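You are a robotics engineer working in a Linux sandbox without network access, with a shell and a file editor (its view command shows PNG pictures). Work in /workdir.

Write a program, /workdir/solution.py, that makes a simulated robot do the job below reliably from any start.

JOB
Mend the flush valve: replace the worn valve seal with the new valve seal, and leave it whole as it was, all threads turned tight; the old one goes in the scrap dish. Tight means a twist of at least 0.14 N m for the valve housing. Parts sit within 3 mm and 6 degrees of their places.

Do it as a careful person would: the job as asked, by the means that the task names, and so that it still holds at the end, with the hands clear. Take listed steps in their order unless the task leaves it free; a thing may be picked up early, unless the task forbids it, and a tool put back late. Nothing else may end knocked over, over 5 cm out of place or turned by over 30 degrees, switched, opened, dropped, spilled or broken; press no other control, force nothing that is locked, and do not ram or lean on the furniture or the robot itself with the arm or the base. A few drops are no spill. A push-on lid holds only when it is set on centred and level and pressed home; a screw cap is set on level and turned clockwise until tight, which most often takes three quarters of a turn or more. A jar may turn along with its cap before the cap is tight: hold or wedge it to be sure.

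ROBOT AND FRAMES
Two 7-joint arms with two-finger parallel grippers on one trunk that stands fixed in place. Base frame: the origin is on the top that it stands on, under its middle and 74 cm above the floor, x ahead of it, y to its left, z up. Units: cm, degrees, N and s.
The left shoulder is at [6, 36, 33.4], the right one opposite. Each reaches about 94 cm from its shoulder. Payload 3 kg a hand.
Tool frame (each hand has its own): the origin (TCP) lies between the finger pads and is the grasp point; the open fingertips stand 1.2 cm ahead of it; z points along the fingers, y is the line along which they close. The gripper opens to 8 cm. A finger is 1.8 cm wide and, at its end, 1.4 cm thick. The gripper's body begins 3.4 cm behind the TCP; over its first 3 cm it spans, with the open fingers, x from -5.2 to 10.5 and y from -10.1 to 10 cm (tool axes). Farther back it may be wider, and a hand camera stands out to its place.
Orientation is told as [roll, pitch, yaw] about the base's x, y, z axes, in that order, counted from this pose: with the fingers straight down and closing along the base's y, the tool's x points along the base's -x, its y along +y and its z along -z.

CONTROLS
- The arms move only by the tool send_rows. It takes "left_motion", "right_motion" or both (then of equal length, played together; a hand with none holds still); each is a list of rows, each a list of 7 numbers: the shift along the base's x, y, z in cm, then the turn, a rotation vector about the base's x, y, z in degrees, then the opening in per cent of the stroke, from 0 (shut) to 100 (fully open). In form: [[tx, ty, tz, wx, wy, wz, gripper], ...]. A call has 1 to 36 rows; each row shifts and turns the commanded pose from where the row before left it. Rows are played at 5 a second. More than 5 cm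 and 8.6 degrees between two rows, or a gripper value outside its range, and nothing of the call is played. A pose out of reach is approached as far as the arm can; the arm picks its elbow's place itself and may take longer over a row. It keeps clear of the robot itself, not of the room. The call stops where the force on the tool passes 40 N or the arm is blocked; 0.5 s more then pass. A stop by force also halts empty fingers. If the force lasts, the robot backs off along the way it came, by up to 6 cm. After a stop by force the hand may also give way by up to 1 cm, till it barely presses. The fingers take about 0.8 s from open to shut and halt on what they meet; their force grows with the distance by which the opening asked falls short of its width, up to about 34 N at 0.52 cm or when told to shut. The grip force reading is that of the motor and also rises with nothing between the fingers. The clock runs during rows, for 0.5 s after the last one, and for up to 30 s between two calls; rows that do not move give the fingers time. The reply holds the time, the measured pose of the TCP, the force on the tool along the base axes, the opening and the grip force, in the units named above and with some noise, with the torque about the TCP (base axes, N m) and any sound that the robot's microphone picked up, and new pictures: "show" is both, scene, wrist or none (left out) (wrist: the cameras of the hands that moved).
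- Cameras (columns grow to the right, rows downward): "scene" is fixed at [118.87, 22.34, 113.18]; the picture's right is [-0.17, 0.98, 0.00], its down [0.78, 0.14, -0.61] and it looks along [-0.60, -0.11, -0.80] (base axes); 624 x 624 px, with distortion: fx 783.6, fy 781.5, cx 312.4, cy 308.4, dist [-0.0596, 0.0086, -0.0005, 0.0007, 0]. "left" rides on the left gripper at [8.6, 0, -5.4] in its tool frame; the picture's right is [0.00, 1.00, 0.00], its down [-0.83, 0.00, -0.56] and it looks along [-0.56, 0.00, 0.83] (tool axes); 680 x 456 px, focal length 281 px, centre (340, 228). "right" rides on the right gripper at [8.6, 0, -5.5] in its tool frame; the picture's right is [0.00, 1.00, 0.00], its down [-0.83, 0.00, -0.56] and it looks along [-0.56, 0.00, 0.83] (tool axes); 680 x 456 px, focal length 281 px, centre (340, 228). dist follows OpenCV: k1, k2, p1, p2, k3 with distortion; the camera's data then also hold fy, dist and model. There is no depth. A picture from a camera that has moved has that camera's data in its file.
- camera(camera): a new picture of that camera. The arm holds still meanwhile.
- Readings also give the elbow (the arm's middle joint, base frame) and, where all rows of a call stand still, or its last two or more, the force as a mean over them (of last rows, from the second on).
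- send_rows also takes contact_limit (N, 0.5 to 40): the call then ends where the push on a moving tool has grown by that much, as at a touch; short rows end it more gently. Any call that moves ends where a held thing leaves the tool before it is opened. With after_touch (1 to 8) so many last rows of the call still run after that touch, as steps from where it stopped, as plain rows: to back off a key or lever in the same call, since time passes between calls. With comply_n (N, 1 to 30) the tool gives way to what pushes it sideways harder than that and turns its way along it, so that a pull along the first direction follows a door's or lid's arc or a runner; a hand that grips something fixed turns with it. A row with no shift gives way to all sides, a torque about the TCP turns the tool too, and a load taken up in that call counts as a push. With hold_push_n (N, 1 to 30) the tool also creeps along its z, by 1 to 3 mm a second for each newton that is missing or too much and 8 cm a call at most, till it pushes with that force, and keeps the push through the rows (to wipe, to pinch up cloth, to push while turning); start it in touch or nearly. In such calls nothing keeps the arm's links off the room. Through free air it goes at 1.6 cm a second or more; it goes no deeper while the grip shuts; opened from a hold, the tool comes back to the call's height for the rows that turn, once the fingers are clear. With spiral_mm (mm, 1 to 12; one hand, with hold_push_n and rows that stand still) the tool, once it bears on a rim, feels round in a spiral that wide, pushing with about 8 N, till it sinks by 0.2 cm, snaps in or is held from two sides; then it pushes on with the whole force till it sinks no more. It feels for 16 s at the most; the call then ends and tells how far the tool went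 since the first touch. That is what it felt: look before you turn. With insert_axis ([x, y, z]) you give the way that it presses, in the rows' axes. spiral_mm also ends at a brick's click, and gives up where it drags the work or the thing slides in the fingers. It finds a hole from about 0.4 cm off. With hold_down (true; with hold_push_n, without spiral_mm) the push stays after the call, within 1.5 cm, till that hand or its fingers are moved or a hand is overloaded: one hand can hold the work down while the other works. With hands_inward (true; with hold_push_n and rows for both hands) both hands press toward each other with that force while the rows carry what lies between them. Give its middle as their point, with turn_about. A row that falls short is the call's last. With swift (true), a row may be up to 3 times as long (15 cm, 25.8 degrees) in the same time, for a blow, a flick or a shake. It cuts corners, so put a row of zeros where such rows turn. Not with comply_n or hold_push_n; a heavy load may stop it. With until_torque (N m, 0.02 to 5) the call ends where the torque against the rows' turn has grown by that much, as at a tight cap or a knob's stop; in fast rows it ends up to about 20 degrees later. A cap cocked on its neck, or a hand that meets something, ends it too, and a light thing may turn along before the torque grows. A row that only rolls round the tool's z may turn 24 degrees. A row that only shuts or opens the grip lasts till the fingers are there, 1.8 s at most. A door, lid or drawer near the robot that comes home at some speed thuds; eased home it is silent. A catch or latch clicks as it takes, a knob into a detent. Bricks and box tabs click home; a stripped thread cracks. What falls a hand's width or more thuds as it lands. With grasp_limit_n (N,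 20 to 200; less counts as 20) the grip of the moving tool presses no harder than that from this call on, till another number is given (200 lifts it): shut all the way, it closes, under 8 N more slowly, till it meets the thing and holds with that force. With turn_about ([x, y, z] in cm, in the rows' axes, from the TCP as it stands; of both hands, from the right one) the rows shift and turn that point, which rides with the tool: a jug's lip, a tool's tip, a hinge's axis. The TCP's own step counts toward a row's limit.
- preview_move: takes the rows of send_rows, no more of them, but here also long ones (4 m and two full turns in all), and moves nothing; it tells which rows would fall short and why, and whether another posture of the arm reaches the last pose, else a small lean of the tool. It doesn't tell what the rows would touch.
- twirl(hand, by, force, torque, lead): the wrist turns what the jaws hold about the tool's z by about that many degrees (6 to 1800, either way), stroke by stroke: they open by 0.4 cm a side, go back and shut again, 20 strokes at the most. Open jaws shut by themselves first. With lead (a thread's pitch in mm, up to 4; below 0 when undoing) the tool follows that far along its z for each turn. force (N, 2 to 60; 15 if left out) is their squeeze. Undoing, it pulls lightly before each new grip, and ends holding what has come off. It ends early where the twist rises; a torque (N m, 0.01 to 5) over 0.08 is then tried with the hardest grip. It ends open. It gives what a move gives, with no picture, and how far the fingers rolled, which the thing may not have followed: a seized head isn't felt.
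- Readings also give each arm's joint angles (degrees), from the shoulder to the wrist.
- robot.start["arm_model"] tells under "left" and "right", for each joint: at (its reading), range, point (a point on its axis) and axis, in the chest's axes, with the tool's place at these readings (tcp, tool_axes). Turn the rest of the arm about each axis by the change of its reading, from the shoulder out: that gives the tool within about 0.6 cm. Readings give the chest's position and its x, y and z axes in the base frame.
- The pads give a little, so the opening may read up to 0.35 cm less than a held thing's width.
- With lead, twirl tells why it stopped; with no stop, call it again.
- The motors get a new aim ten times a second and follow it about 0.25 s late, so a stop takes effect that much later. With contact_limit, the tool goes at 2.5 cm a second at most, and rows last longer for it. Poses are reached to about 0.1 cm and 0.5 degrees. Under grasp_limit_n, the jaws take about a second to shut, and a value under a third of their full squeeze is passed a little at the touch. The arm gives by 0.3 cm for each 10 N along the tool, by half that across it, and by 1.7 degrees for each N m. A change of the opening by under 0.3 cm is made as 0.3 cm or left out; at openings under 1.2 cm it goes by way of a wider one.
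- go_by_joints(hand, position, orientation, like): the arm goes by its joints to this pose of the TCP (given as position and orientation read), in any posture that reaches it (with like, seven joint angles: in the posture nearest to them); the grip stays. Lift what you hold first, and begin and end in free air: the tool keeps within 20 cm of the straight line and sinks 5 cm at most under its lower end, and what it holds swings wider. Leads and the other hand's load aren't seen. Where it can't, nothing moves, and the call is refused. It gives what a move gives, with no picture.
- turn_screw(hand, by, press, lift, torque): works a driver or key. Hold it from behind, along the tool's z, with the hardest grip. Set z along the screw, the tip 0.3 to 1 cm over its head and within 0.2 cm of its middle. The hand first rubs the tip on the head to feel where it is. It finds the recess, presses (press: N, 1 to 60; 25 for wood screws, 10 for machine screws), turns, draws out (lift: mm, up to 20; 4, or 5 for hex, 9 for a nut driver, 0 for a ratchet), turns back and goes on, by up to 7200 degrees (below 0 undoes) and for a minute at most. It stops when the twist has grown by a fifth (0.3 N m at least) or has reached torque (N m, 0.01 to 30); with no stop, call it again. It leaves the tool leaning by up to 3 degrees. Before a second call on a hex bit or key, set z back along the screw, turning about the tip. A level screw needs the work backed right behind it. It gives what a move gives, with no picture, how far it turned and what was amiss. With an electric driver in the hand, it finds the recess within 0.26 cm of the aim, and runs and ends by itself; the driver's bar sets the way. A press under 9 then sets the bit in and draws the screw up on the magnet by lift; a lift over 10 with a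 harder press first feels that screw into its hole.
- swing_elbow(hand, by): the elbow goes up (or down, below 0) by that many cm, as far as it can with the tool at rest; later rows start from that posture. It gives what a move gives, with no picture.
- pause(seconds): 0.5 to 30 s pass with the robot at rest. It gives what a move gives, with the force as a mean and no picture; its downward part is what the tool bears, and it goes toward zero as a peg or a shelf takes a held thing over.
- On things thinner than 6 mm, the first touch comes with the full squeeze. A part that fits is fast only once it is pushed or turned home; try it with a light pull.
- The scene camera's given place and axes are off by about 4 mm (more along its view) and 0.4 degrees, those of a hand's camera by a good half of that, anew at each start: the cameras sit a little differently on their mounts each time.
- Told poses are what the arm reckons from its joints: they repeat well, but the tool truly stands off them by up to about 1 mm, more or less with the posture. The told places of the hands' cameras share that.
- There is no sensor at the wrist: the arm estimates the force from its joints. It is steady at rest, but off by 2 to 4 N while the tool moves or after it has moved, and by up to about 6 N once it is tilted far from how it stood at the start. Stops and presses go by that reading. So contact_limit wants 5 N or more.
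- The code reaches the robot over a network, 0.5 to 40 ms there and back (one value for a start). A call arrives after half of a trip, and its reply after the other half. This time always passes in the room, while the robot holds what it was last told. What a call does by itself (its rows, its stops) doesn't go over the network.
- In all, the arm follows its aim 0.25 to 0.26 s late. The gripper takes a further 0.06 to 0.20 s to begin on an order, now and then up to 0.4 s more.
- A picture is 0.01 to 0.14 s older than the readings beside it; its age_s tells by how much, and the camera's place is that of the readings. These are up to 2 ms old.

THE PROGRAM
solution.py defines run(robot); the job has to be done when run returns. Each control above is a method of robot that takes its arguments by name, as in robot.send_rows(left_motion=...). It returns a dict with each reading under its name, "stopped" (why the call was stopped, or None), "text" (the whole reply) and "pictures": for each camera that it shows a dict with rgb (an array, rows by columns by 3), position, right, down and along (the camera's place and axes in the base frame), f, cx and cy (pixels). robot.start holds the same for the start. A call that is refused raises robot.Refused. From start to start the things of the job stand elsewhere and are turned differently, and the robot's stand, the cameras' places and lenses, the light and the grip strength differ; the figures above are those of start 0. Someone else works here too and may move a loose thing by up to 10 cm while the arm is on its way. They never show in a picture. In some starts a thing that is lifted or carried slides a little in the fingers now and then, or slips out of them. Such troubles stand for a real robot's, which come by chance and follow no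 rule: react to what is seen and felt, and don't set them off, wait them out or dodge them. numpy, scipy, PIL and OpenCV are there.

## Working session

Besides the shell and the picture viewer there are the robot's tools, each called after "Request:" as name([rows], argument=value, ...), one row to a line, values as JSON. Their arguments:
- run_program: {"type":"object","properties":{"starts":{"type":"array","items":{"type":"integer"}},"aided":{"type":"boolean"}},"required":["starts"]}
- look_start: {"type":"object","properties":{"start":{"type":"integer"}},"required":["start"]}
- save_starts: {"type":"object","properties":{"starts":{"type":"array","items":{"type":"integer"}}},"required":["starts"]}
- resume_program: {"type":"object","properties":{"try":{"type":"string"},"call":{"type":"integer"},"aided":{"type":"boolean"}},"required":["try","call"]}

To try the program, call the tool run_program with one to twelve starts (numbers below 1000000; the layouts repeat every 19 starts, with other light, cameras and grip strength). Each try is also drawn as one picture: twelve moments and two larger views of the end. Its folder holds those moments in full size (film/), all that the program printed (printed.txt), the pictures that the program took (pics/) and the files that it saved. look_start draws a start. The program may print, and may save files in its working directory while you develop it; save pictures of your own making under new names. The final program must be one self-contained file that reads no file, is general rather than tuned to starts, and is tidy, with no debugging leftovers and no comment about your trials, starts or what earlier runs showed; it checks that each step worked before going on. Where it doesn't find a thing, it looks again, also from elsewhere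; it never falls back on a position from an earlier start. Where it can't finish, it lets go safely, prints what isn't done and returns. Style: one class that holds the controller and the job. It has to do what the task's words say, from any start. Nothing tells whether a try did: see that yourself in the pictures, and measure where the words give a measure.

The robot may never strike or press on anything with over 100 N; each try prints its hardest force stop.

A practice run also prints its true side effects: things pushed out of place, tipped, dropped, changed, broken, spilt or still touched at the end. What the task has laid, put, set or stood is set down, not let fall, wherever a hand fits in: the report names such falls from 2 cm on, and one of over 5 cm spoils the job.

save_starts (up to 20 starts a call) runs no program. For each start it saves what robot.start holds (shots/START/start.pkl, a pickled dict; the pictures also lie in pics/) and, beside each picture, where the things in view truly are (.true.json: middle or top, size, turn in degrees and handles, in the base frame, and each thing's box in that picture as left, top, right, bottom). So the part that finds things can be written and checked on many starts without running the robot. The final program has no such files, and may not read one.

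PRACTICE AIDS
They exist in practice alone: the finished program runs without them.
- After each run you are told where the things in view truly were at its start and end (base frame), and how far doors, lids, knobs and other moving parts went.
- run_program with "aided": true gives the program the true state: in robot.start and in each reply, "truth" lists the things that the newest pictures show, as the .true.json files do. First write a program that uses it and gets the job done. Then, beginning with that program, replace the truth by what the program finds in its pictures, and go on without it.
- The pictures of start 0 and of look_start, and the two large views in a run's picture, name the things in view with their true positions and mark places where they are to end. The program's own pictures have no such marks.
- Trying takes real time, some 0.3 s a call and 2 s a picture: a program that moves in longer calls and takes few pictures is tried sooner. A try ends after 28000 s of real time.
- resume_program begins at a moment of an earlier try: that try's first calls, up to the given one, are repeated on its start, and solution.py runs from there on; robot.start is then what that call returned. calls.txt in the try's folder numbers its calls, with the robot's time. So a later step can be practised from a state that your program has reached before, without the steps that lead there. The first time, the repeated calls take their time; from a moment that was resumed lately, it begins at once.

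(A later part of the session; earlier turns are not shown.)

```bash
cd /workdir && wc -l src/*.py && cat src/a_head.py src/a_xmodels.py src/b_init.py
```

```text
  187 src/a_head.py
  155 src/a_view.py
   62 src/a_xmodels.py
   41 src/b_init.py
  176 src/c_kin.py
  202 src/d_motion.py
  158 src/e_see.py
   97 src/f_plan.py
  138 src/g_hand.py
  447 src/h_job.py
   42 src/i_run.py
    4 src/z_run.py
 1709 total
"""Mend the flush valve: strip it, change its seal and build it up again.

Lengths are in cm, angles in degrees, forces in N; poses are 4 x 4 matrices in the base frame.
"""
import itertools

import cv2
import numpy as np
from scipy import ndimage
from scipy.spatial.transform import Rotation

HANDS = ("left", "right")
OTHER = {"left": "right", "right": "left"}
SIDEWAYS = np.array([0.0, 1.0, 0.0])
UP = np.array([0.0, 0.0, 1.0])
FINGERS_DOWN = np.diag([-1.0, 1.0, -1.0])
AZIMUTHS = np.arange(0.0, 360.0, 15.0)
FINGERTIPS = 1.25  # how far they stand ahead of the grasp point
STIFFNESS = 21.0  # N for each cm that the arm and the pads give along the tool
HOLD_STIFFNESS = 33.0  # the same for a level hand that holds the valve down
UNEASE = np.array([0.003, 0.008, 0.006, 0.004, 0.005, 0.003, 0.004])  # a degree off mid-range
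REST = (25.0, 66.0, 46.0)  # where the left hand waits; the right one waits opposite
LOOKOUTS = [(24.0, 8.0, 46.0), (55.0, 5.0, 44.0), (52.0, 42.0, 44.0)]

# Balls that cover the right wrist and hand (the left is their mirror image):
# x, y, z in the tool frame, and radius.
HAND_BALLS = np.array(
    [(0, 0, -b, 4.9) for b in (13.5, 19, 25)]
    + [(0, y, -b, 2.4) for y in (-8, -4, 0, 4, 8) for b in (5.4, 8.5)]
    + [(0, y, -b, 1.4) for y in (-4.8, 4.8) for b in (0, 2.5)]
    + [(0, -7, -13, 2.8), (-4, 0, -6, 2.2), (9.3, 0, -6.3, 2.0), (5.5, 0, -8, 1.2)])
# Upright cylinders that cover the trunk and the arms' columns: x, y, radius, top.
TRUNK_POSTS = [(1, 0, 7.5, 16), (-3, 0, 3.0, 120),
               (6, 36, 7, 36), (1, 36, 11, 8), (6, -36, 7, 36), (1, -36, 11, 8)]
# The same for the things of the job: radius, top.
THING_POSTS = {"valve": [(6.6, 1.1), (2.9, 14.3)], "dish": [(7.2, 2.2)], "tray": [(7.2, 1.1)],
               "seal": [(2.2, 1.8)], "worn seal": [(2.2, 1.8)], "button": [(2.1, 1.9)],
               "housing": [(2.9, 10.2)], "plunger": [(2.2, 6.4)]}

# The map of the table top: corner, cell size and number of cells along x, y and z.
MAP_CORNER = np.array([-30.0, -90.0, 0.0])
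MAP_CELL = 1.5
MAP_SHAPE = (88, 121, 32)
TALLEST = 28.0  # taken as the height of whatever cannot be seen over


def first(items):
    return next(iter(items), None)


def cross_matrix(axis):
    return np.cross(np.eye(3), axis)


def spin(axis, degrees):
    """Rotation matrices about one unit axis."""
    k = cross_matrix(axis)
    angle = np.radians(np.asarray(degrees, float))[..., None, None]
    return np.eye(3) + np.sin(angle) * k + (1 - np.cos(angle)) * (k @ k)


def apply(matrix, vector):
    return (matrix @ np.asarray(vector)[..., None])[..., 0]


def transposed(matrix):
    return np.swapaxes(matrix, -1, -2)


def wrapped(degrees, period=360):
    return (degrees + period / 2) % period - period / 2


def heading(azimuth):
    return apply(spin(UP, azimuth), np.array([1.0, 0.0, 0.0]))


def at_height(place, z):
    return np.array([place[0], place[1], z], float)


def make_pose(position, rotation):
    position, rotation = np.asarray(position, float), np.asarray(rotation, float)
    pose = np.zeros(np.broadcast_shapes(position.shape[:-1], rotation.shape[:-2]) + (4, 4))
    pose[..., :3, :3], pose[..., :3, 3], pose[..., 3, 3] = rotation, position, 1
    return pose


def hand_pose(position, azimuth, lean=0.0):
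    """The hand leans from upright till it points along the azimuth; its camera is on that side."""
    return make_pose(position, spin(UP, azimuth + 180) @ spin(SIDEWAYS, lean) @ FINGERS_DOWN)


def stance(pose):
    """The azimuth and the lean of a hand."""
    azimuth = np.degrees(np.arctan2(pose[1, 1], pose[0, 1])) + 90
    return azimuth, np.degrees(np.arctan2(pose[:3, 2] @ heading(azimuth), -pose[2, 2]))


def roll_pitch_yaw(pose):
    """The orientation of a hand as the robot tells it."""
    turn = pose[:3, :3] @ FINGERS_DOWN
    yaw = np.degrees(np.arctan2(turn[1, 0], turn[0, 0]))
    rest = spin(UP, -yaw) @ turn
    return [*np.degrees(np.arctan2(-rest[[1, 2], [2, 0]], rest[[1, 0], [1, 0]])).tolist(), float(yaw)]


def on_side(hand, point):
    return np.multiply(point, (1, 1 if hand == "left" else -1, 1))


def shifted(pose, shift):
    return make_pose(pose[..., :3, 3] + shift, pose[..., :3, :3])


def lifted_to(pose, z):
    return shifted(pose, UP * (z - pose[2, 3]))


def turn_between(first, second):
    return Rotation.from_matrix(second[:3, :3] @ first[:3, :3].T).as_rotvec(degrees=True)


def mismatch(first, second):
    """How far poses are apart, a turn of 4 degrees counting as about 1 cm."""
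    return np.linalg.norm((first - second)[..., :3, :], axis=-2) @ (10, 10, 0, 1)


def line(first, second, step=4.0, turn_step=8.0):
    """Evenly spaced poses from just after the first up to the second."""
    shift, turn = second[:3, 3] - first[:3, 3], turn_between(first, second)
    count = int(np.ceil(max(np.linalg.norm(shift) / step, np.linalg.norm(turn) / turn_step, 1)))
    part = np.arange(1, count + 1)[:, None] / count
    turns = Rotation.from_rotvec(part * turn, degrees=True).as_matrix()
    return make_pose(first[:3, 3] + part * shift, turns @ first[:3, :3])


def polyline(*poses):
    return np.concatenate([poses[0][None]] + [line(a, b) for a, b in zip(poses, poses[1:])])


def sweep(pivot, first, second, long_way):
    """Poses that swing round an upright pivot, the hand turning the short or the long way."""
    ends = []
    for pose in (first, second):
        x, y, _ = pose[:3, 3] - pivot
        ends.append(np.array([np.hypot(x, y), np.degrees(np.arctan2(y, x)), pose[2, 3], *stance(pose)]))
    change = ends[1] - ends[0]
    twist = wrapped(change[3] - change[1])
    change[3] = change[1] + twist - 360 * np.sign(twist) * long_way
    around = np.radians(change[1]) * max(ends[0][0], ends[1][0])
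    count = int(max(np.linalg.norm([change[0], around, change[2]]) / 4, np.hypot(*change[3:]) / 7.5)) + 1
    radius, bearing, z, azimuth, lean = (ends[0] + np.linspace(0, 1, count + 1)[:, None] * change).T
    points = at_height(pivot, 0) + radius[:, None] * heading(bearing) + z[:, None] * UP
    return hand_pose(points, azimuth, lean)


def padded(paths):
    """Paths in one array, the shorter ones resting at their ends."""
    longest = max(len(path) for path in paths)
    return np.array([path[np.minimum(np.arange(longest), len(path) - 1)] for path in paths])


def ball_gaps(first, second):
    """The gap between each ball of one set and each of another; a ball is x, y, z and radius."""
    a, b = first[..., :3], second[..., :3]
    squares = (a ** 2).sum(-1)[..., :, None] + (b ** 2).sum(-1)[..., None, :] - 2 * a @ transposed(b)
    return np.sqrt(np.maximum(squares, 0)) - first[..., :, None, 3] - second[..., None, :, 3]


def angle_about(axis, first, second):
    """The turn about the axis that takes the first vector towards the second."""
    flat = (first * second).sum(-1) - (first @ axis) * (second @ axis)
    return np.degrees(np.arctan2(np.cross(first, second) @ axis, flat))


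def two_turns(outer, inner, source, goal, branch):
    """Turns about two crossing axes that take source to goal, and whether there are any."""
    cosine, normal = outer @ inner, np.cross(outer, inner)
    a = (cosine * (source @ inner) - goal @ outer) / (cosine ** 2 - 1)
    b = (cosine * (goal @ outer) - source @ inner) / (cosine ** 2 - 1)
    rest = ((goal * goal).sum(-1) - a ** 2 - b ** 2 - 2 * a * b * cosine) / (normal @ normal)
    middle = a[:, None] * outer + b[:, None] * inner
    middle += branch * np.sqrt(np.maximum(rest, 0))[:, None] * normal
    return angle_about(outer, middle, goal), angle_about(inner, source, middle), rest >= 0




# Colours as tints: their middle and how far they spread.
COLOURS = {"wood": ((0.0, 0.0, -0.2), (0.07, 0.09, 1.5)),
           "blue": ((-0.55, -0.66, -0.8), (0.33, 0.3, 1.5)),
           "red": ((0.95, -0.16, -0.5), (0.52, 0.35, 1.5)),
           "yellow": ((0.05, 0.85, -0.1), (0.3, 0.5, 1.5)),
           "brown": ((0.2, 0.1, -1.0), (0.22, 0.28, 0.6)),
           "pale": ((-0.18, -0.33, 0.0), (0.16, 0.18, 0.9)),
           "slate": ((-0.22, -0.37, -0.9), (0.17, 0.2, 0.8)),
           "black": ((-0.19, -0.33, -1.3), (0.22, 0.28, 0.9))}
OUTLINE_POINTS = 90
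# The things as convex solids, top first, each with its foot at the origin.
SOLIDS = {"button": [("pale", body((2.08, 0), (2.08, 1.7), (1.9, 1.9)))],
          "housing": [("blue", body((2.8, -0.1), (2.8, 9.5), (2.1, 10.2)))],
          "plunger": [(None, body((0.9, 3), (0.9, 6.4))), ("yellow", body((2.17, 0.55), (2.17, 2.95))),
                      (None, body((2.05, 0), (2.05, 0.5)))],
          "seal": [("red", body((2.22, 0), (2.22, 0.45), (1.92, 1.4)))],
          "worn seal": [("brown", body((2.22, 0), (2.22, 0.45), (1.92, 1.4)))],
          "base": [(None, body((0.4, 3.4), (0.4, 13.8))), (None, body((3.1, 1.1), (3.1, 2.2), (2.5, 3.4))),
                   ("slate", body((1.66, 0.3), (1.66, 1.05), stretch=(4.1, 2.5)))],
          "dish": [("black", body((1.5, 0), (1.5, 2.2), stretch=(3.85, 3.85)))]}
# Heights of the parts' feet in the whole valve, top part first, and of the tip of its rod.
SEATS = {"button": 12.4, "housing": 2.2, "plunger": 4.8, "worn seal": 3.4, "seal": 3.4, "base": 0.0}
ROD_TIP = 13.8
TRAY_FLOOR = 0.4
THREAD = 720.0  # degrees from where the housing catches to where it is tight
STROKE = 96.0
# How things are held: height of the grip over the foot, their width, and their own height.
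GRIPS = {"button": (1.45, 4.1, 1.9), "housing": (9.2, 5.55, 10.2), "plunger": (6.1, 1.75, 6.4),
         "seal": (1.38, 4.0, 1.4), "worn seal": (1.5, 4.0, 1.4),
         "valve": (11.6, 5.55, 14.3), "base": (12.6, 0.75, 13.8)}
LEANS = (0, 15, 30, 45, 60)  # those at which the whole valve may be gripped
ON_TABLE = np.eye(6)[[0, 1, 5]]
IN_HAND = np.eye(6)[:3]


def grip_pose(name, foot, azimuth, lean=0.0):
    """Where the hand grips a thing that stands at this place."""
    short = 0.3 * np.sin(np.radians(lean))
    return hand_pose(foot + UP * GRIPS[name][0] - short * heading(azimuth), azimuth, lean)


def holder_poses(place, azimuth, height):
    """A level hand that holds the valve at this height: above and behind it, behind it, and on it."""
    behind = at_height(place, height) - 12 * heading(azimuth)
    points = at_height(behind, 22), behind, at_height(place, height) - 0.4 * heading(azimuth)
    return hand_pose(np.array(points), azimuth, 90)


def down_to(pose, height):
    """The path straight down to a pose from this far above it."""
    return polyline(shifted(pose, UP * height), pose)


def yaw_of(pose):
    return np.degrees(np.arctan2(pose[1, 0], pose[0, 0]))


def turned(pose, degrees):
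    """The pose turned about the upright through its own origin."""
    return make_pose(pose[:3, 3], spin(UP, degrees) @ pose[:3, :3])


class ValveJob:
    """The controller of the two arms, and the job that they do."""

    def __init__(self, robot):
        self.robot = robot
        self.reading = dict(robot.start)
        self.arms = {hand: self.read_arm(hand) for hand in HANDS}
        self.aim = {hand: self.pose(hand) for hand in HANDS}
        self.opening = dict.fromkeys(HANDS, 100.0)
        self.idle_force = dict.fromkeys(HANDS, 0.0)
        self.mounts = dict.fromkeys(HANDS, np.eye(4))  # how each camera sits off its told place
        self.loads = dict.fromkeys(HANDS)  # what each hand carries, and how
        self.resting = dict.fromkeys(HANDS)  # the balls of each arm where it waits
        self.lost = []  # hands and what has slipped from them
        self.shunned = []  # hands and poses that they have failed to get to
        self.dice = np.random.default_rng(0)
        self.heard = ""
        self.free_space = np.zeros(MAP_SHAPE) + np.arange(MAP_SHAPE[2]) * MAP_CELL - TALLEST
        self.inland = None  # how far each cell of the table top is from its edge
        self.things = {}  # poses of what stands loose on the table
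        self.stack = {name: z for name, z in SEATS.items() if name != "seal"}  # what is on the valve
        self.home = None  # where the valve is to be left
        self.screwed = THREAD  # how far the housing is turned on

    # ------------------------------------------------------------------ readings

    def pose(self, hand):
        turn = Rotation.from_euler("xyz", self.reading[hand + "_orientation"], degrees=True)
        return make_pose(self.reading[hand + "_position"], turn.as_matrix() @ FINGERS_DOWN)

    def joints(self, hand):
        return np.array(self.reading[hand + "_joint angles"])

    def width(self, hand):
        return self.reading[hand + "_gripper_width"]

    def standing(self, hand):
        return self.balls(hand, self.joints(hand))
```

```bash
cd /workdir && cat src/c_kin.py src/d_motion.py
```

```text
    # ------------------------------------------------------------------ the arms' geometry

    def read_arm(self, hand):
        """The arm's joints and the balls that cover it, as they stand at the start."""
        model = self.robot.start["arm_model"][hand]
        chest = np.array(self.robot.start["chest position"])
        points, axes = np.array(model["point"]) + chest, np.array(model["axis"])
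        axes /= np.linalg.norm(axes, axis=1)[:, None]
        tool = make_pose(model["tcp"] + chest, np.transpose(model["tool_axes"]))
        twists = np.zeros((7, 4, 4))
        for twist, axis, point in zip(twists, axes, points):
            twist[:3, :3], twist[:3, 3] = cross_matrix(axis), -np.cross(axis, point)
        shoulder, elbow, wrist = points[0], points[3], points[4]
        upper = axes[2] * np.sign(axes[2] @ (elbow - shoulder))
        fore = axes[4] * np.sign(axes[4] @ (wrist - elbow))
        mirror = 1 if hand == "right" else -1
        inwards = mirror * axes[5]
        balls = [(0, shoulder + 7 * axes[1], 6.0), (0, shoulder - 7 * axes[1], 6.0),
                 (2, shoulder + 13 * upper, 7.0), (2, shoulder + 24 * upper, 6.5),
                 (3, elbow + 5.3 * axes[3], 6.0), (3, elbow - 5.3 * axes[3], 6.0),
                 (3, wrist - 32 * fore, 6.3), (3, wrist - 24 * fore, 6.0),
                 (4, wrist - 16 * fore + 4 * inwards, 5.5), (4, wrist - 8 * fore + 8 * inwards, 4.5),
                 (4, wrist + 7 * inwards, 5.8), (5, wrist, 5.5)]
        arm_count = len(balls)
        balls += [(6, (tool @ [x, mirror * y, z, 1])[:3], radius) for x, y, z, radius in HAND_BALLS]
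        limits = np.array(model["range"])
        limits[3, 0] = max(limits[3, 0], 30)  # a stretched arm neither steers nor feels well
        return dict(at=np.array(model["at"]), limits=limits, points=points, axes=axes, tool=tool,
                    twists=twists, squares=twists @ twists, arm_count=arm_count,
                    links=np.array([ball[0] for ball in balls]),
                    centres=np.array([[*ball[1], 1] for ball in balls]),
                    radii=np.array([ball[2] for ball in balls]))

    def link_motions(self, hand, joints):
        """How each link has moved from where it stood at the start."""
        arm = self.arms[hand]
        angle = np.radians(joints - arm["at"])[..., None, None]
        links = np.eye(4) + np.sin(angle) * arm["twists"] + (1 - np.cos(angle)) * arm["squares"]
        for j in range(1, 7):
            links[..., j, :, :] = links[..., j - 1, :, :] @ links[..., j, :, :]
        return links

    def tool_at(self, hand, joints):
        return self.link_motions(hand, joints)[..., 6, :, :] @ self.arms[hand]["tool"]

    def balls(self, hand, joints):
        """Centre and radius of the balls that cover the arm at these joint angles."""
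        arm = self.arms[hand]
        balls = apply(self.link_motions(hand, joints)[..., arm["links"], :, :], arm["centres"])
        balls[..., 3] = arm["radii"]
        return balls

    def postures(self, hand, poses):
        """The postures that reach each pose, sampled over the last joint: pose numbers, angles."""
        arm = self.arms[hand]
        axes, limits, at = arm["axes"], arm["limits"], arm["at"]
        shoulder, elbow, wrist, flange = arm["points"][[0, 3, 4, 6]]
        samples = np.arange(limits[6, 0] + 8, limits[6, 1] - 7, 8.0) - at[6]
        number, q7 = np.repeat(np.arange(len(poses)), len(samples)), np.tile(samples, len(poses))
        back = spin(axes[6], -q7)
        motion = poses[number] @ np.linalg.inv(arm["tool"])
        motion = motion @ make_pose(flange - back @ flange, back)
        goal = apply(transposed(motion[:, :3, :3]), shoulder - motion[:, :3, 3]) - wrist
        fore, upper = wrist - elbow, shoulder - elbow
        cosine = (fore @ fore + upper @ upper - (goal ** 2).sum(1))
        cosine /= 2 * np.linalg.norm(fore) * np.linalg.norm(upper)
        q4 = angle_about(axes[3], fore, upper) - np.degrees(np.arccos(np.clip(cosine, -1, 1)))
        bend = spin(axes[3], q4)
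        bent = transposed(bend) @ upper - fore
        numbers, solutions, middle = [], [], limits.mean(1)
        for wrist_branch in (1, -1):
            q5, q6, wrist_ok = two_turns(axes[4], axes[5], goal, bent, wrist_branch)
            rest = motion[:, :3, :3] @ transposed(bend @ spin(axes[4], q5) @ spin(axes[5], q6))
            for branch in (1, -1):
                q1, q2, shoulder_ok = two_turns(axes[0], axes[1], axes[2], rest @ axes[2], branch)
                roll = transposed(spin(axes[0], q1) @ spin(axes[1], q2)) @ rest
                q3 = angle_about(axes[2], axes[3], roll @ axes[3])
                joints = wrapped(np.stack([q1, q2, q3, q4, q5, q6, q7], 1) + at - middle) + middle
                ok = wrist_ok & shoulder_ok & (abs(cosine) < 1)
                ok &= ((joints > limits[:, 0]) & (joints < limits[:, 1])).all(1)
                numbers.append(number[ok])
                solutions.append(joints[ok])
        return np.concatenate(numbers), np.concatenate(solutions)

    def follow(self, hand, joints, paths):
        """The joint angles along paths, moving the joints as little as may be, and the miss."""
        arm = self.arms[hand]
        trace, misses = [], []
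        for k in range(paths.shape[1]):
            for _ in range(3):
                links = self.link_motions(hand, joints)
                tool = links[:, 6] @ arm["tool"]
                axes = apply(links[..., :3, :3], arm["axes"])
                points = apply(links[..., :3, :3], arm["points"]) + links[..., :3, 3]
                rates = np.concatenate([np.cross(axes, tool[:, None, :3, 3] - points), 30 * axes], 2)
                turn = np.cross(tool[:, :3, :3], paths[:, k, :3, :3], axis=1).sum(2) / 2
                error = np.concatenate([paths[:, k, :3, 3] - tool[:, :3, 3], 30 * turn], 1)
                damped = transposed(rates) @ rates + np.eye(6)
                change = np.degrees(rates @ np.linalg.solve(damped, error[..., None]))[..., 0]
                joints = joints + np.clip(change, -12, 12)
            trace.append(joints)
            misses.append(np.linalg.norm(error, axis=1))
        return np.stack(trace, 1), np.stack(misses, 1)

    # ------------------------------------------------------------------ planning

    def room(self, points, skip=()):
        """How far points are from all that stands on the table, bar the things named."""
        cells = ((points - MAP_CORNER) / MAP_CELL).reshape(-1, 3).T
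        room = ndimage.map_coordinates(self.free_space, cells, order=1, mode="nearest").reshape(points.shape[:-1])
        posts = TRUNK_POSTS + [(*pose[:2, 3], *post) for name, pose in self.things.items()
                               if name not in skip for post in THING_POSTS[name]]
        for x, y, radius, top in posts:
            aside = np.hypot(points[..., 0] - x, points[..., 1] - y) - radius
            room = np.minimum(room, np.hypot(np.maximum(aside, 0), np.maximum(points[..., 2] - top, 0)))
        return room

    def margin(self, hand, joints, other, skip=(), close_work=False):
        """What a posture has to spare, in cm, to the room, the other arm's balls and its limits.

        In close work the two hands are placed to fit each other, so only their arms are kept apart.
        """
        arm = self.arms[hand]
        count = arm["arm_count"]
        balls = self.balls(hand, joints)
        centres, radii = balls[..., :3], arm["radii"]
        gaps = self.room(centres, skip) - radii - 1.0
        gaps[..., :count] = np.minimum(gaps[..., :count] - 1.5, centres[..., :count, 2] - radii[:count] - 1)
        gaps[..., :3] = np.inf  # these sit on the arm's own column
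        gaps[..., 9:] = np.minimum(gaps[..., 9:], ball_gaps(balls[..., 9:, :], balls[..., :4, :]).min(-1) - 1.5)
        if other is not None:
            apart = ball_gaps(balls, other.reshape(-1, 4)) - 2.0
            if close_work:
                apart[..., count:, np.arange(apart.shape[-1]) % len(radii) >= count] = np.inf
            gaps = np.minimum(gaps, apart.min(-1))
        spare = gaps.min(-1)
        if self.loads[hand]:
            load = self.loads[hand]
            foot = (self.tool_at(hand, joints) @ load["grip"])[..., :3, 3]
            spare = np.minimum(spare, self.room(foot + UP, skip) - THING_POSTS[load["name"]][0][0] - 1)
        slack = np.minimum(joints - arm["limits"][:, 0], arm["limits"][:, 1] - joints).min(-1)
        return np.minimum(spare, (slack - 4) / 4)

    def rate(self, hand, joints, paths, other, **conditions):
        """Follow paths from postures: the joint angles, and the margin at each pose."""
        trace, misses = self.follow(hand, joints, paths)
        margins = self.margin(hand, trace, other, **conditions)
        return trace, np.where(misses > 0.3, -9.0, margins)

    def options(self, hand, paths, other=None, **conditions):
        """The best way to follow each of these paths, best first, if it has any."""
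        paths = padded(paths)
        numbers, joints = self.postures(hand, paths[:, 0])
        if len(numbers) == 0:
            return []
        unease = np.linalg.norm((joints - self.arms[hand]["limits"].mean(1)) * UNEASE, axis=1)
        margins = self.margin(hand, joints, other, **conditions)
        for pose in (pose for side, pose in self.shunned if side == hand):
            margins[mismatch(paths[numbers, 0], pose) < 2] = -1
        order = np.argsort(unease - np.minimum(margins, 3))
        order = order[margins[order] >= 0]
        order = np.concatenate([order[numbers[order] == n][:8] for n in range(len(paths))])
        if len(order) == 0:
            return []
        numbers, joints, unease = numbers[order], joints[order], unease[order]
        trace, margins = self.rate(hand, joints, paths[numbers], other, **conditions)
        margins = margins.min(1)
        merits = np.minimum(margins, 3) - unease
        best = {}
        for i in np.argsort(-merits):
            if margins[i] >= 0:
                best.setdefault(numbers[i], dict(hand=hand, number=numbers[i], path=paths[numbers[i]],
                                                 trace=trace[i], margin=margins[i], merit=merits[i],
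                                                 other=other, conditions=conditions))
        return list(best.values())


    # ------------------------------------------------------------------ moving

    def note(self, hand, reply):
        """Take in a reply; tells why the call was stopped, if it was."""
        self.reading.update(reply)
        self.heard += "".join(reply["text"].split("heard:")[1:])
        if reply["stopped"]:
            self.aim[hand] = self.pose(hand)
        for side, load in self.loads.items():
            gone = side == hand and "left the tool" in (reply["stopped"] or "")
            if load and self.opening[side] == 0 and (gone or self.width(side) < load["width"] / 2):
                self.lose(side, load["name"])
        return reply["stopped"]

    def lose(self, hand, name):
        """Note that a thing is no longer at the hand, and break off the step."""
        self.things[name] = make_pose(at_height(self.pose(hand)[:3, 3], 0), np.eye(3))
        self.stack.pop(name, None)
        self.loads[hand] = None
        self.lost.append((hand, name))
        raise RuntimeError(f"the {hand} hand has lost the {name}")

    def send(self, hand, poses, **options):
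        """Lead the hand through poses, one a row. Tells why it stopped, if it did."""
        for begin in range(0, len(poses), 36):
            rows = []
            for pose in poses[begin:begin + 36]:
                aim, self.aim[hand] = self.aim[hand], pose
                rows.append([*(pose[:3, 3] - aim[:3, 3]), *turn_between(aim, pose), self.opening[hand]])
            reply = self.robot.send_rows(**{hand + "_motion": np.round(rows, 4).tolist()}, **options)
            if self.note(hand, reply):
                return reply["stopped"]
        return None

    def glide(self, hand, poses, **options):
        """Follow poses through free air."""
        stopped = self.send(hand, np.concatenate([poses, poses[-1:]]), **options)
        self.aim[hand] = self.pose(hand)
        self.idle_force[hand] = self.reading[hand + "_force"][2]
        if stopped:
            raise RuntimeError(f"the {hand} hand was stopped on its way: {stopped}")

    def move(self, hand, pose, step=4.0):
        self.glide(hand, line(self.aim[hand], pose, step))

    def creep(self, hand, pose):
        """Move where things are close, and give up at a touch."""
        self.glide(hand, line(self.aim[hand], pose, 0.45), contact_limit=8)

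    def feel(self, hand, pose, limit, step=0.15):
        """Move slowly until the push grows by the limit; tells whether it did."""
        stopped = self.send(hand, line(self.aim[hand], pose, step), contact_limit=limit)
        if stopped and "force" not in stopped:
            raise RuntimeError(f"the {hand} hand was stopped at its work: {stopped}")
        return bool(stopped)

    def nudge(self, hand, rise, step=0.25):
        """Shift the aim up or down while in touch, and let the hand come to rest."""
        goal = shifted(self.aim[hand], UP * rise)
        stopped = self.send(hand, np.concatenate([line(self.aim[hand], goal, step), [goal] * 2]))
        if stopped:
            raise RuntimeError(f"the {hand} hand was stopped at its work: {stopped}")

    def push(self, hand):
        return self.reading[hand + "_force"][2] - self.idle_force[hand]

    def bear(self, hand, force):
        """Press down with this force; with none, ease off whatever the hand pushes or pulls."""
        for _ in range(3):
            if abs(force - self.push(hand)) < 2.5:
                break
            self.nudge(hand, (self.push(hand) - force) / STIFFNESS)

    def jaws(self, hand, width):
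        self.opening[hand] = min(100.0, width / 0.08)
        self.send(hand, self.aim[hand][None].repeat(2, 0))

    def gets_to(self, option):
        """Try to bring a hand to the start of a planned path, in a posture that can follow it."""
        hand, goal = option["hand"], option["path"][0]
        for attempt in range(3):
            route = self.route(option) if attempt != 1 else None
            if route is not None:
                self.glide(hand, route)
            elif not self.change_posture(option):
                break
            if mismatch(self.pose(hand), goal) < 2 and self.fitness(option, self.joints(hand)[None])[0] > -1:
                self.shunned.clear()
                return True
        self.shunned.append((hand, goal))
        return False

    def handiest(self, options):
        """The first option that needs no change of posture, or else the first of all."""
        return first(option for option in options[:16] if self.route(option) is not None) or first(options)

    def travel(self, options):
        """Take the handiest of these options that the hand gets to, and tell which it is."""
        for _ in range(min(len(options), 5)):
            option = self.handiest(options)
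            if self.gets_to(option):
                return option
            options = [other for other in options if other is not option]
        raise RuntimeError("the hand does not get to its work")

    def fitness(self, option, joints):
        """What there is to spare when the option's path is begun from these postures."""
        paths = np.repeat(option["path"][None], len(joints), 0)
        _, margins = self.rate(option["hand"], joints, paths, option["other"], **option["conditions"])
        return margins.min(1) - min(option["margin"] - 1.0, 0.0)

    def route(self, option):
        """The shortest safe rows to the start of a planned path, if there are any."""
        hand, start, goal = option["hand"], self.aim[option["hand"]], option["path"][0]
        routes = []
        for height, long_way in itertools.product((0, 26, 34, 42, 50), (False, True)):
            risen, above = (lifted_to(pose, max(pose[2, 3], height)) for pose in (start, goal))
            across = sweep(self.arms[hand]["points"][0], risen, above, long_way)
            routes.append(np.concatenate([line(start, across[0]), across[1:], line(above, goal)]))
        other = self.standing(OTHER[hand])
        joints = np.tile(self.joints(hand), (len(routes), 1))
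        trace, margins = self.rate(hand, joints, padded(routes), other)
        ends = np.minimum(self.margin(hand, joints[0], other), margins[:, -1])
        spare = margins.min(1) - np.clip(ends - 0.5, -3, 0)
        safe = np.minimum(spare, self.fitness(option, trace[:, -1]))
        merits = np.minimum(safe, 2) - np.array([len(route) for route in routes]) / 20
        return routes[np.argmax(np.where(safe >= 0, merits, -np.inf))] if safe.max() >= 0 else None

    def clear_reach(self, hand, begins, ends, needed, lowest):
        """Which share of each straight way by the joints is safe, from its beginning on."""
        ways = np.linspace(begins, ends, 25, axis=1)[:, 1:]
        tools = self.tool_at(hand, ways)
        safe = self.margin(hand, ways, self.standing(OTHER[hand])) >= needed
        safe &= (tools[..., 2, 3] >= lowest) & (tools[..., 2, 2] < 0.3)
        if self.loads[hand]:
            upright = 0.93 if self.loads[hand]["name"] == "valve" else 0.7
            safe &= (tools @ self.loads[hand]["grip"])[..., 2, 2] > upright
        return np.logical_and.accumulate(safe, 1).mean(1)

    def swing(self, hand, ends, needed, lowest):
        """Postures that lead safely from one end to the other, by two random trees that meet."""
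        trees = [[[end]] for end in ends]
        for turn in range(30):
            growing, facing = trees[turn % 2], trees[1 - turn % 2][-30:]
            goals = [way[-1] for way in facing] + list(self.dice.normal(ends.mean(0), 15 + 2 * turn, (30, 7)))
            tips = np.array([way[-1] for way in growing])
            nearest = np.linalg.norm(tips[:, None] - goals, axis=2).argmin(0)
            shares = self.clear_reach(hand, tips[nearest], goals, needed, lowest)
            ways = [growing[i] + rest[::-1] for i, rest, share in zip(nearest, facing, shares) if share == 1]
            if ways:
                way = min(ways, key=lambda way: np.abs(np.diff(way, axis=0)).max(1).sum())
                return way[::-1] if turn % 2 else way
            growing += [growing[i] + [tips[i] + (share - 0.08) * (goal - tips[i])]
                        for i, goal, share in zip(nearest, goals, shares) if share > 0.15]
        return []

    def change_posture(self, option):
        """Rise, go by the joints to above the start of a path and come down; tells if it set out."""
        hand, goal = option["hand"], option["path"][0]
        rises = np.array([[lifted_to(pose, z) for z in np.linspace(pose[2, 3], 58, 12)]
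                          for pose in (self.aim[hand], goal)])
        joints = np.array([self.joints(hand), option["trace"][0]])
        trace, margins = self.rate(hand, joints, rises, self.standing(OTHER[hand]))
        fine = np.minimum.accumulate(margins, 1) >= np.minimum(margins[:, :1] - 0.5, 0)
        ends = (0, 1), np.where(fine, np.minimum(margins, 3) - abs(rises[..., 2, 3] - 46) / 15, -99).argmax(1)
        way = self.swing(hand, trace[ends], min(margins[ends].min() - 0.3, 1.5),
                         min(rises[ends][:, 2, 3].min() - 2, 22))
        if not way:
            return False
        self.move(hand, rises[ends][0])
        for begin, end in zip(way, way[1:]):
            for posture in np.linspace(begin, end, int(np.abs(end - begin)[:6].max() / 60) + 2)[1:]:
                pose = self.tool_at(hand, posture)
                try:
                    reply = self.robot.go_by_joints(hand=hand, position=pose[:3, 3].tolist(),
                                                    orientation=roll_pitch_yaw(pose), like=posture.tolist())
                except self.robot.Refused:
                    return True
                if self.note(hand, reply):
                    raise RuntimeError(f"the {hand} arm was stopped on its way: {reply['stopped']}")
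                self.aim[hand] = self.pose(hand)
        self.move(hand, goal)
        return True

    def goes_to(self, hand, poses):
        """Try to go to whichever of these poses suits the arm best."""
        options = sorted(self.options(hand, poses[:, None], self.standing(OTHER[hand])), key=self.effort)
        return any(map(self.gets_to, options[:4]))

    def effort(self, option):
        return np.abs(option["trace"][0] - self.joints(option["hand"])).max() / 60 - option["merit"]

    def rest(self, hand):
        """Take a hand to where it waits; the other one goes first if it stands in the way."""
        def retires(side):
            spot = on_side(side, REST)
            return np.linalg.norm(self.pose(side)[:3, 3] - spot) < 2 or self.goes_to(side, hand_pose(spot, AZIMUTHS))

        if not (retires(hand) or retires(OTHER[hand]) and retires(hand)):
            raise RuntimeError(f"the {hand} hand does not get out of the way")
        self.resting[hand] = self.standing(hand)
```

```bash
cd /workdir && cat src/e_see.py src/f_plan.py
```

```text
    # ------------------------------------------------------------------ seeing

    def snap(self, hand):
        """A view from the hand's camera, with a mask of what its fingers hide."""
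        reply = self.robot.camera(camera=hand)
        self.note(hand, reply)
        picture, tool = reply["pictures"][hand], self.pose(hand)
        told = make_pose(picture["position"], np.transpose([picture[k] for k in ("right", "down", "along")]))
        on_hand = np.linalg.inv(tool) @ told
        view = dict(hand=hand, tool=tool, on_hand=on_hand, camera=tool @ self.mounts[hand] @ on_hand,
                    f=picture["f"], centre=np.array([picture["cx"], picture["cy"]]),
                    rgb=picture["rgb"], tint=tints(picture["rgb"]),
                    hidden=np.zeros(picture["rgb"].shape[:2], np.uint8))
        for corners in finger_solids(self.width(hand)):
            cover(view["hidden"], view, placed(tool, corners))
        view["hidden"] = cv2.dilate(view["hidden"], np.ones((3, 3), np.uint8))
        return view

    def calibrate(self, hand, views):
        """Find how the camera truly sits from its finger pads, which stay dark in every view."""
        grey = np.max([view["rgb"].mean(2) for view in views], 0)
        bench = dict(views[0], camera=views[0]["on_hand"], hidden=0 * views[0]["hidden"])
        pads, half = finger_solids(self.width(hand))[:2], self.width(hand) / 2 + 0.2
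        dark = lookup(grey, project(bench, np.mean(pads, 1))).mean()
        bench["pad"] = np.clip((dark + 70 - grey) / 50, 0, 1)
        solids = [(None, box((-1, 1), (-half, half), (-0.6, 1.3)))] + [("pad", pad) for pad in pads]
        freedoms = np.vstack([np.eye(6)[:3], np.append(np.zeros(3), bench["camera"][:3, 2])])
        pose = fit([bench], solids, np.eye(4), freedoms, 0.4)
        if clearness([bench], solids, pose) > 0.5:
            self.mounts[hand] = np.linalg.inv(pose)
        for view in views:
            view["camera"] = view["tool"] @ self.mounts[hand] @ view["on_hand"]

    def chart(self, views):
        """Map the table: space is free wherever a camera has seen bare wood through it."""
        cells = np.moveaxis(np.indices(MAP_SHAPE), 0, -1) * MAP_CELL + MAP_CORNER
        clear = np.zeros(MAP_SHAPE, bool)
        for view in views:
            wood = ndimage.distance_transform_edt(cv2.medianBlur(likeness(view, "wood"), 5) > 0.5)
            depth = (cells - view["camera"][:3, 3]) @ view["camera"][:3, 2]
            clear |= lookup(wood, project(view, cells)) * depth / view["f"] > 0.7
        patches, _ = ndimage.label(clear[..., 0])
        bare = clear[..., 0] & (np.bincount(patches.ravel())[patches] > 40)
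        table = np.zeros(bare.shape, np.uint8)
        cv2.fillConvexPoly(table, cv2.convexHull(cv2.findNonZero(bare.astype(np.uint8))), 1)
        self.inland = ndimage.distance_transform_edt(np.pad(table, 1))[1:-1, 1:-1] * MAP_CELL
        standing = ~clear[..., 0] & (self.inland > MAP_CELL)
        known = [(*pose[:2, 3], 8.5) for pose in self.things.values()]
        for x, y, radius in known + [(x, y, radius + 2.5) for x, y, radius, _ in TRUNK_POSTS]:
            standing &= np.hypot(cells[..., 0, 0] - x, cells[..., 0, 1] - y) > radius
        solid = ~clear & ndimage.binary_opening(standing)[..., None] & (cells[..., 2] < TALLEST)
        solid = ndimage.binary_propagation(solid & (cells[..., 2] == 0), np.ones((3, 3, 3)), solid)
        solid = np.logical_or.accumulate(solid[..., ::-1], 2)[..., ::-1]
        self.free_space = ndimage.distance_transform_edt(~solid) * MAP_CELL

    def solids(self, name):
        """The model of a thing; that of the valve has the parts that now show on it."""
        if name != "valve":
            return SOLIDS[name]
        shown = [part for part in SEATS if part in self.stack
                 and ("housing" not in self.stack or part in ("button", "housing", "base"))]
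        return [(None if part == "worn seal" else colour, corners + UP * self.stack[part])
                for part in shown for colour, corners in SOLIDS[part]]

    def spot(self, views, name, around, radius):
        """Note where the views show a thing near a place; tells whether they do."""
        solids = self.solids(name)
        guess = make_pose(at_height(around, 0), self.things.get(name, np.eye(4))[:3, :3])
        pose, score = search(views, solids, guess, radius)
        others = [other[:2, 3] for key, other in self.things.items() if key not in (name, "tray")]
        taken = "seal" not in name and any(np.linalg.norm(pose[:2, 3] - other) < 3 for other in others)
        if score < 0.45 or taken:
            return False
        if "seal" in name:
            ring = pose[:3, 3] + 3.6 * heading(AZIMUTHS)
            if max(lookup(likeness(view, "wood"), project(view, ring)).mean() for view in views) < 0.4:
                pose = fit(views, solids, shifted(pose, UP * TRAY_FLOOR), ON_TABLE[:2])
                if name == "seal":
                    self.things["tray"] = pose
        if name in self.things:  # the outline does not tell how a round thing is turned
            change = wrapped(yaw_of(pose) - yaw_of(self.things[name]), 180) * (name == "valve")
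            pose = make_pose(pose[:3, 3], turned(self.things[name], change)[:3, :3])
        self.things[name] = pose
        return True

    def without_load(self, view):
        """The view with what the hand carries masked out."""
        load, hidden = self.loads[view["hand"]], view["hidden"].copy()
        for _, corners in self.solids(load["name"]) if load else ():
            cover(hidden, view, placed(view["tool"] @ load["grip"], corners * 1.1))
        return dict(view, hidden=hidden)

    def look(self, hand, name):
        """Look at a thing, if need be from elsewhere; tells how far it is from where it was."""
        before = self.things[name]
        view = self.snap(hand)
        if self.loads[hand]:
            self.check_load(view)
        views = [self.without_load(view)]
        if not (self.spot(views, name, before[:3, 3], 2) or self.spot(views, name, before[:3, 3], 14)):
            self.hunt(hand, name, before[:3, 3])
            return np.inf
        return np.linalg.norm((self.things[name] - before)[:2, 3])

    def confirm(self, hand, name):
        if self.look(hand, name) > 1.2:
            raise RuntimeError(f"the {name} has moved")

    def hunt(self, hand, name, around):
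        """Look for a thing from high up, from more and more places."""
        self.withdraw(hand)
        views = []
        for offset in ((0, 0), (15, 0), (0, 15), (0, -15), (-12, 0)):
            poses = [hand_pose(at_height(around[:2] + offset, z), AZIMUTHS, 34) for z in (34, 44)]
            if self.goes_to(hand, np.concatenate(poses)):
                views.append(self.without_load(self.snap(hand)))
                if self.spot(views, name, around, 15 + 8 * len(views)):
                    return
        raise RuntimeError(f"the {name} is nowhere to be seen")

    def shows(self, hand, part):
        """Whether a part is to be seen where it should be on the valve."""
        view = self.snap(hand)
        colour, corners = first(solid for solid in SOLIDS[part] if solid[0])
        inner = (corners + corners.mean(0)) / 2 + UP * self.stack[part]
        return lookup(likeness(view, colour), project(view, placed(self.things["valve"], inner))).mean() > 0.25

    def held_solids(self, load):
        if load["name"] == "button":
            return [("plain", body((1.69, 1.9)))]
        squash = min(load["width"] / 4.25, 1) if load["name"] == "seal" else 1
        return [(colour, corners * (1, squash, 1)) for colour, corners in self.solids(load["name"])]

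    def learn_load(self, view):
        """See how a thing sits in the fingers while it still stands level at a known height."""
        load = self.loads[view["hand"]]
        solids, pose = self.held_solids(load), view["tool"] @ load["grip"]
        start = turned(pose, stance(view["tool"])[0] - yaw_of(pose))
        level = fit([view], solids, start, ON_TABLE[:2], 0.6)
        load["grip"] = np.linalg.inv(view["tool"]) @ make_pose(level[:3, 3], pose[:3, :3])
        load["seen"] = np.linalg.inv(view["tool"]) @ fit([view], solids, level, IN_HAND, 0.2)

    def check_load(self, view):
        """Follow how far a carried thing has slid in the fingers."""
        load = self.loads[view["hand"]]
        if "seen" in load:
            pose = fit([view], self.held_solids(load), view["tool"] @ load["seen"], IN_HAND, 0.8)
            slide = np.clip((np.linalg.inv(view["tool"]) @ pose - load["seen"])[:3, 3], -0.8, 0.8)
            load["grip"], load["slide"] = shifted(load["grip"], slide - load["slide"]), slide

    def valve_follows(self, hand, rise):
        """Raise the hand a little with what it grips; tells whether the valve's base comes along."""
        self.nudge(hand, rise)
        view, base = self.without_load(self.snap(hand)), self.things["valve"]
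        scores = [clearness([view], SOLIDS["base"], fit([view], SOLIDS["base"], pose, ON_TABLE, 0.3))
                  for pose in (base, shifted(base, UP * rise))]
        return scores[1] > scores[0]

    # ------------------------------------------------------------------ choosing how and where

    def place(self, name):
        return self.things[name][:3, 3]

    def either_hand(self, paths, hands=HANDS, **conditions):
        """Options for these paths while the other hand waits, the easiest first."""
        options = [option for hand in hands
                   for option in self.options(hand, paths, self.resting[OTHER[hand]], **conditions)]
        return sorted(options, key=self.effort)

    def grip_kind(self, name):
        return "base" if name == "valve" and "housing" not in self.stack else name

    def grip_options(self, name, pose, lean=0.0, hands=HANDS):
        """Ways to grip a thing that stands in this pose, numbered by their turn about it."""
        on_rod = pose[2, 3] > 2
        grips = grip_pose(self.grip_kind(name), pose[:3, 3], yaw_of(pose) + AZIMUTHS, lean)
        paths = [down_to(grip, 18 - pose[2, 3] if on_rod else 12) for grip in grips]
        under = "valve" if on_rod else "dish" if name == "worn seal" else "tray"
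        return self.either_hand(paths, hands, skip=(name, under))

    def lift_option(self, name):
        """A way to lift a loose part, with the hand leaning no more than it must."""
        options = [(self.effort(option) + abs(lean) / 10, option) for lean in (0, 20, 35, 48, -20)
                   for option in self.grip_options(name, self.things[name], lean)[:1]]
        return min(options, key=lambda item: item[0])[1] if options else None

    def carry_option(self, name, target, leans=(0,), keep_yaw=False):
        """The way to grip a loose thing so that the same hand can stand it at the target."""
        starts = []
        for lean in leans:
            ends = {(end["hand"], end["number"] * keep_yaw): end
                    for end in self.grip_options(name, target, lean)[::-1]}
            for start in self.grip_options(name, self.things[name], lean):
                if end := ends.get((start["hand"], start["number"] * keep_yaw)):
                    cost = self.effort(start) - end["merit"] + lean / 25
                    starts.append((cost, dict(start, margin=min(start["margin"], end["margin"]))))
        return min(starts, key=lambda item: item[0])[1] if starts else None

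    def goal_of(self, part):
        """Where a part is to end."""
        if part == "worn seal":
            return shifted(self.things["dish"], UP * TRAY_FLOOR)
        return shifted(self.things["valve"], UP * SEATS[part])

    def onward_option(self, part):
        return self.carry_option(part, self.goal_of(part), (0, 20, 40) if part == "worn seal" else (0,))

    def twist_options(self, place):
        """Ways to come down on the housing and turn it by a stroke, anticlockwise."""
        grips = grip_pose("valve", at_height(place, 0), AZIMUTHS)
        paths = [np.concatenate([down_to(grip, 16), line(grip, turned(grip, STROKE), turn_step=24)])
                 for grip in grips]
        return self.either_hand(paths, skip=("valve",))

    def partner_paths(self, part, place, azimuth):
        """How the pulling hand may come down on a part, given the azimuth of the holding hand."""
        turns, lean = ((-40, -20, 0, 20, 40), 0) if part == "button" else ((160, 180, 200), 45)
        return [down_to(grip_pose(part, at_height(place, SEATS[part]), azimuth + turn, lean), 21 - SEATS[part])
                for turn in turns]

    def pairing(self, part, place):
        """The best options for one hand to hold the valve at a place while the other pulls a part."""
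        close = dict(skip=("valve",), close_work=True)
        paths = [polyline(*holder_poses(place, azimuth, 7), holder_poses(place, azimuth, 12.9)[2])
                 for azimuth in AZIMUTHS]
        pairs = []
        for hand in HANDS:
            for hold in self.options(hand, paths, **close):
                partner = self.partner_paths(part, place, AZIMUTHS[hold["number"]])
                for pull in self.options(OTHER[hand], partner, self.balls(hand, hold["trace"][::2]), **close):
                    pairs.append((dict(hold, other=self.balls(pull["hand"], pull["trace"])), pull))
        return max(pairs, key=lambda pair: pair[0]["merit"] + pair[1]["merit"], default=())

    def elbow_room(self, place):
        """The least margin of the work that is still to be done on a valve at this place."""
        pairs = [self.pairing(part, place) for part in ("button", "worn seal") if part in self.stack]
        twists = self.twist_options(place)
        if not (all(pairs) and twists):
            return -1.0
        return min([max(twist["margin"] for twist in twists)] + [o["margin"] for pair in pairs for o in pair])

    def free_spots(self, name, near, wanted, hands=HANDS):
        """Bare places for a thing within reach of these hands, the roomiest and nearest first."""
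        cells = np.argwhere(self.inland > 8)
        spots = np.pad(cells * MAP_CELL, ((0, 0), (0, 1))) + MAP_CORNER
        room = self.room(spots, skip=(name,))
        for hand in hands:
            room[abs(np.linalg.norm((spots - self.arms[hand]["points"][0])[:, :2], axis=1) - 53) > 28] = 0
        merits = np.minimum(room, wanted) - 0.15 * np.linalg.norm(spots - at_height(near, 0), axis=1)
        chosen = []
        for i in np.argsort(-merits):
            if room[i] > THING_POSTS[name][0][0] + 3 and all(np.linalg.norm(spots[i] - s) > 4 for s in chosen):
                chosen.append(spots[i])
        return make_pose(np.reshape(chosen, (-1, 3)), np.eye(3))
```

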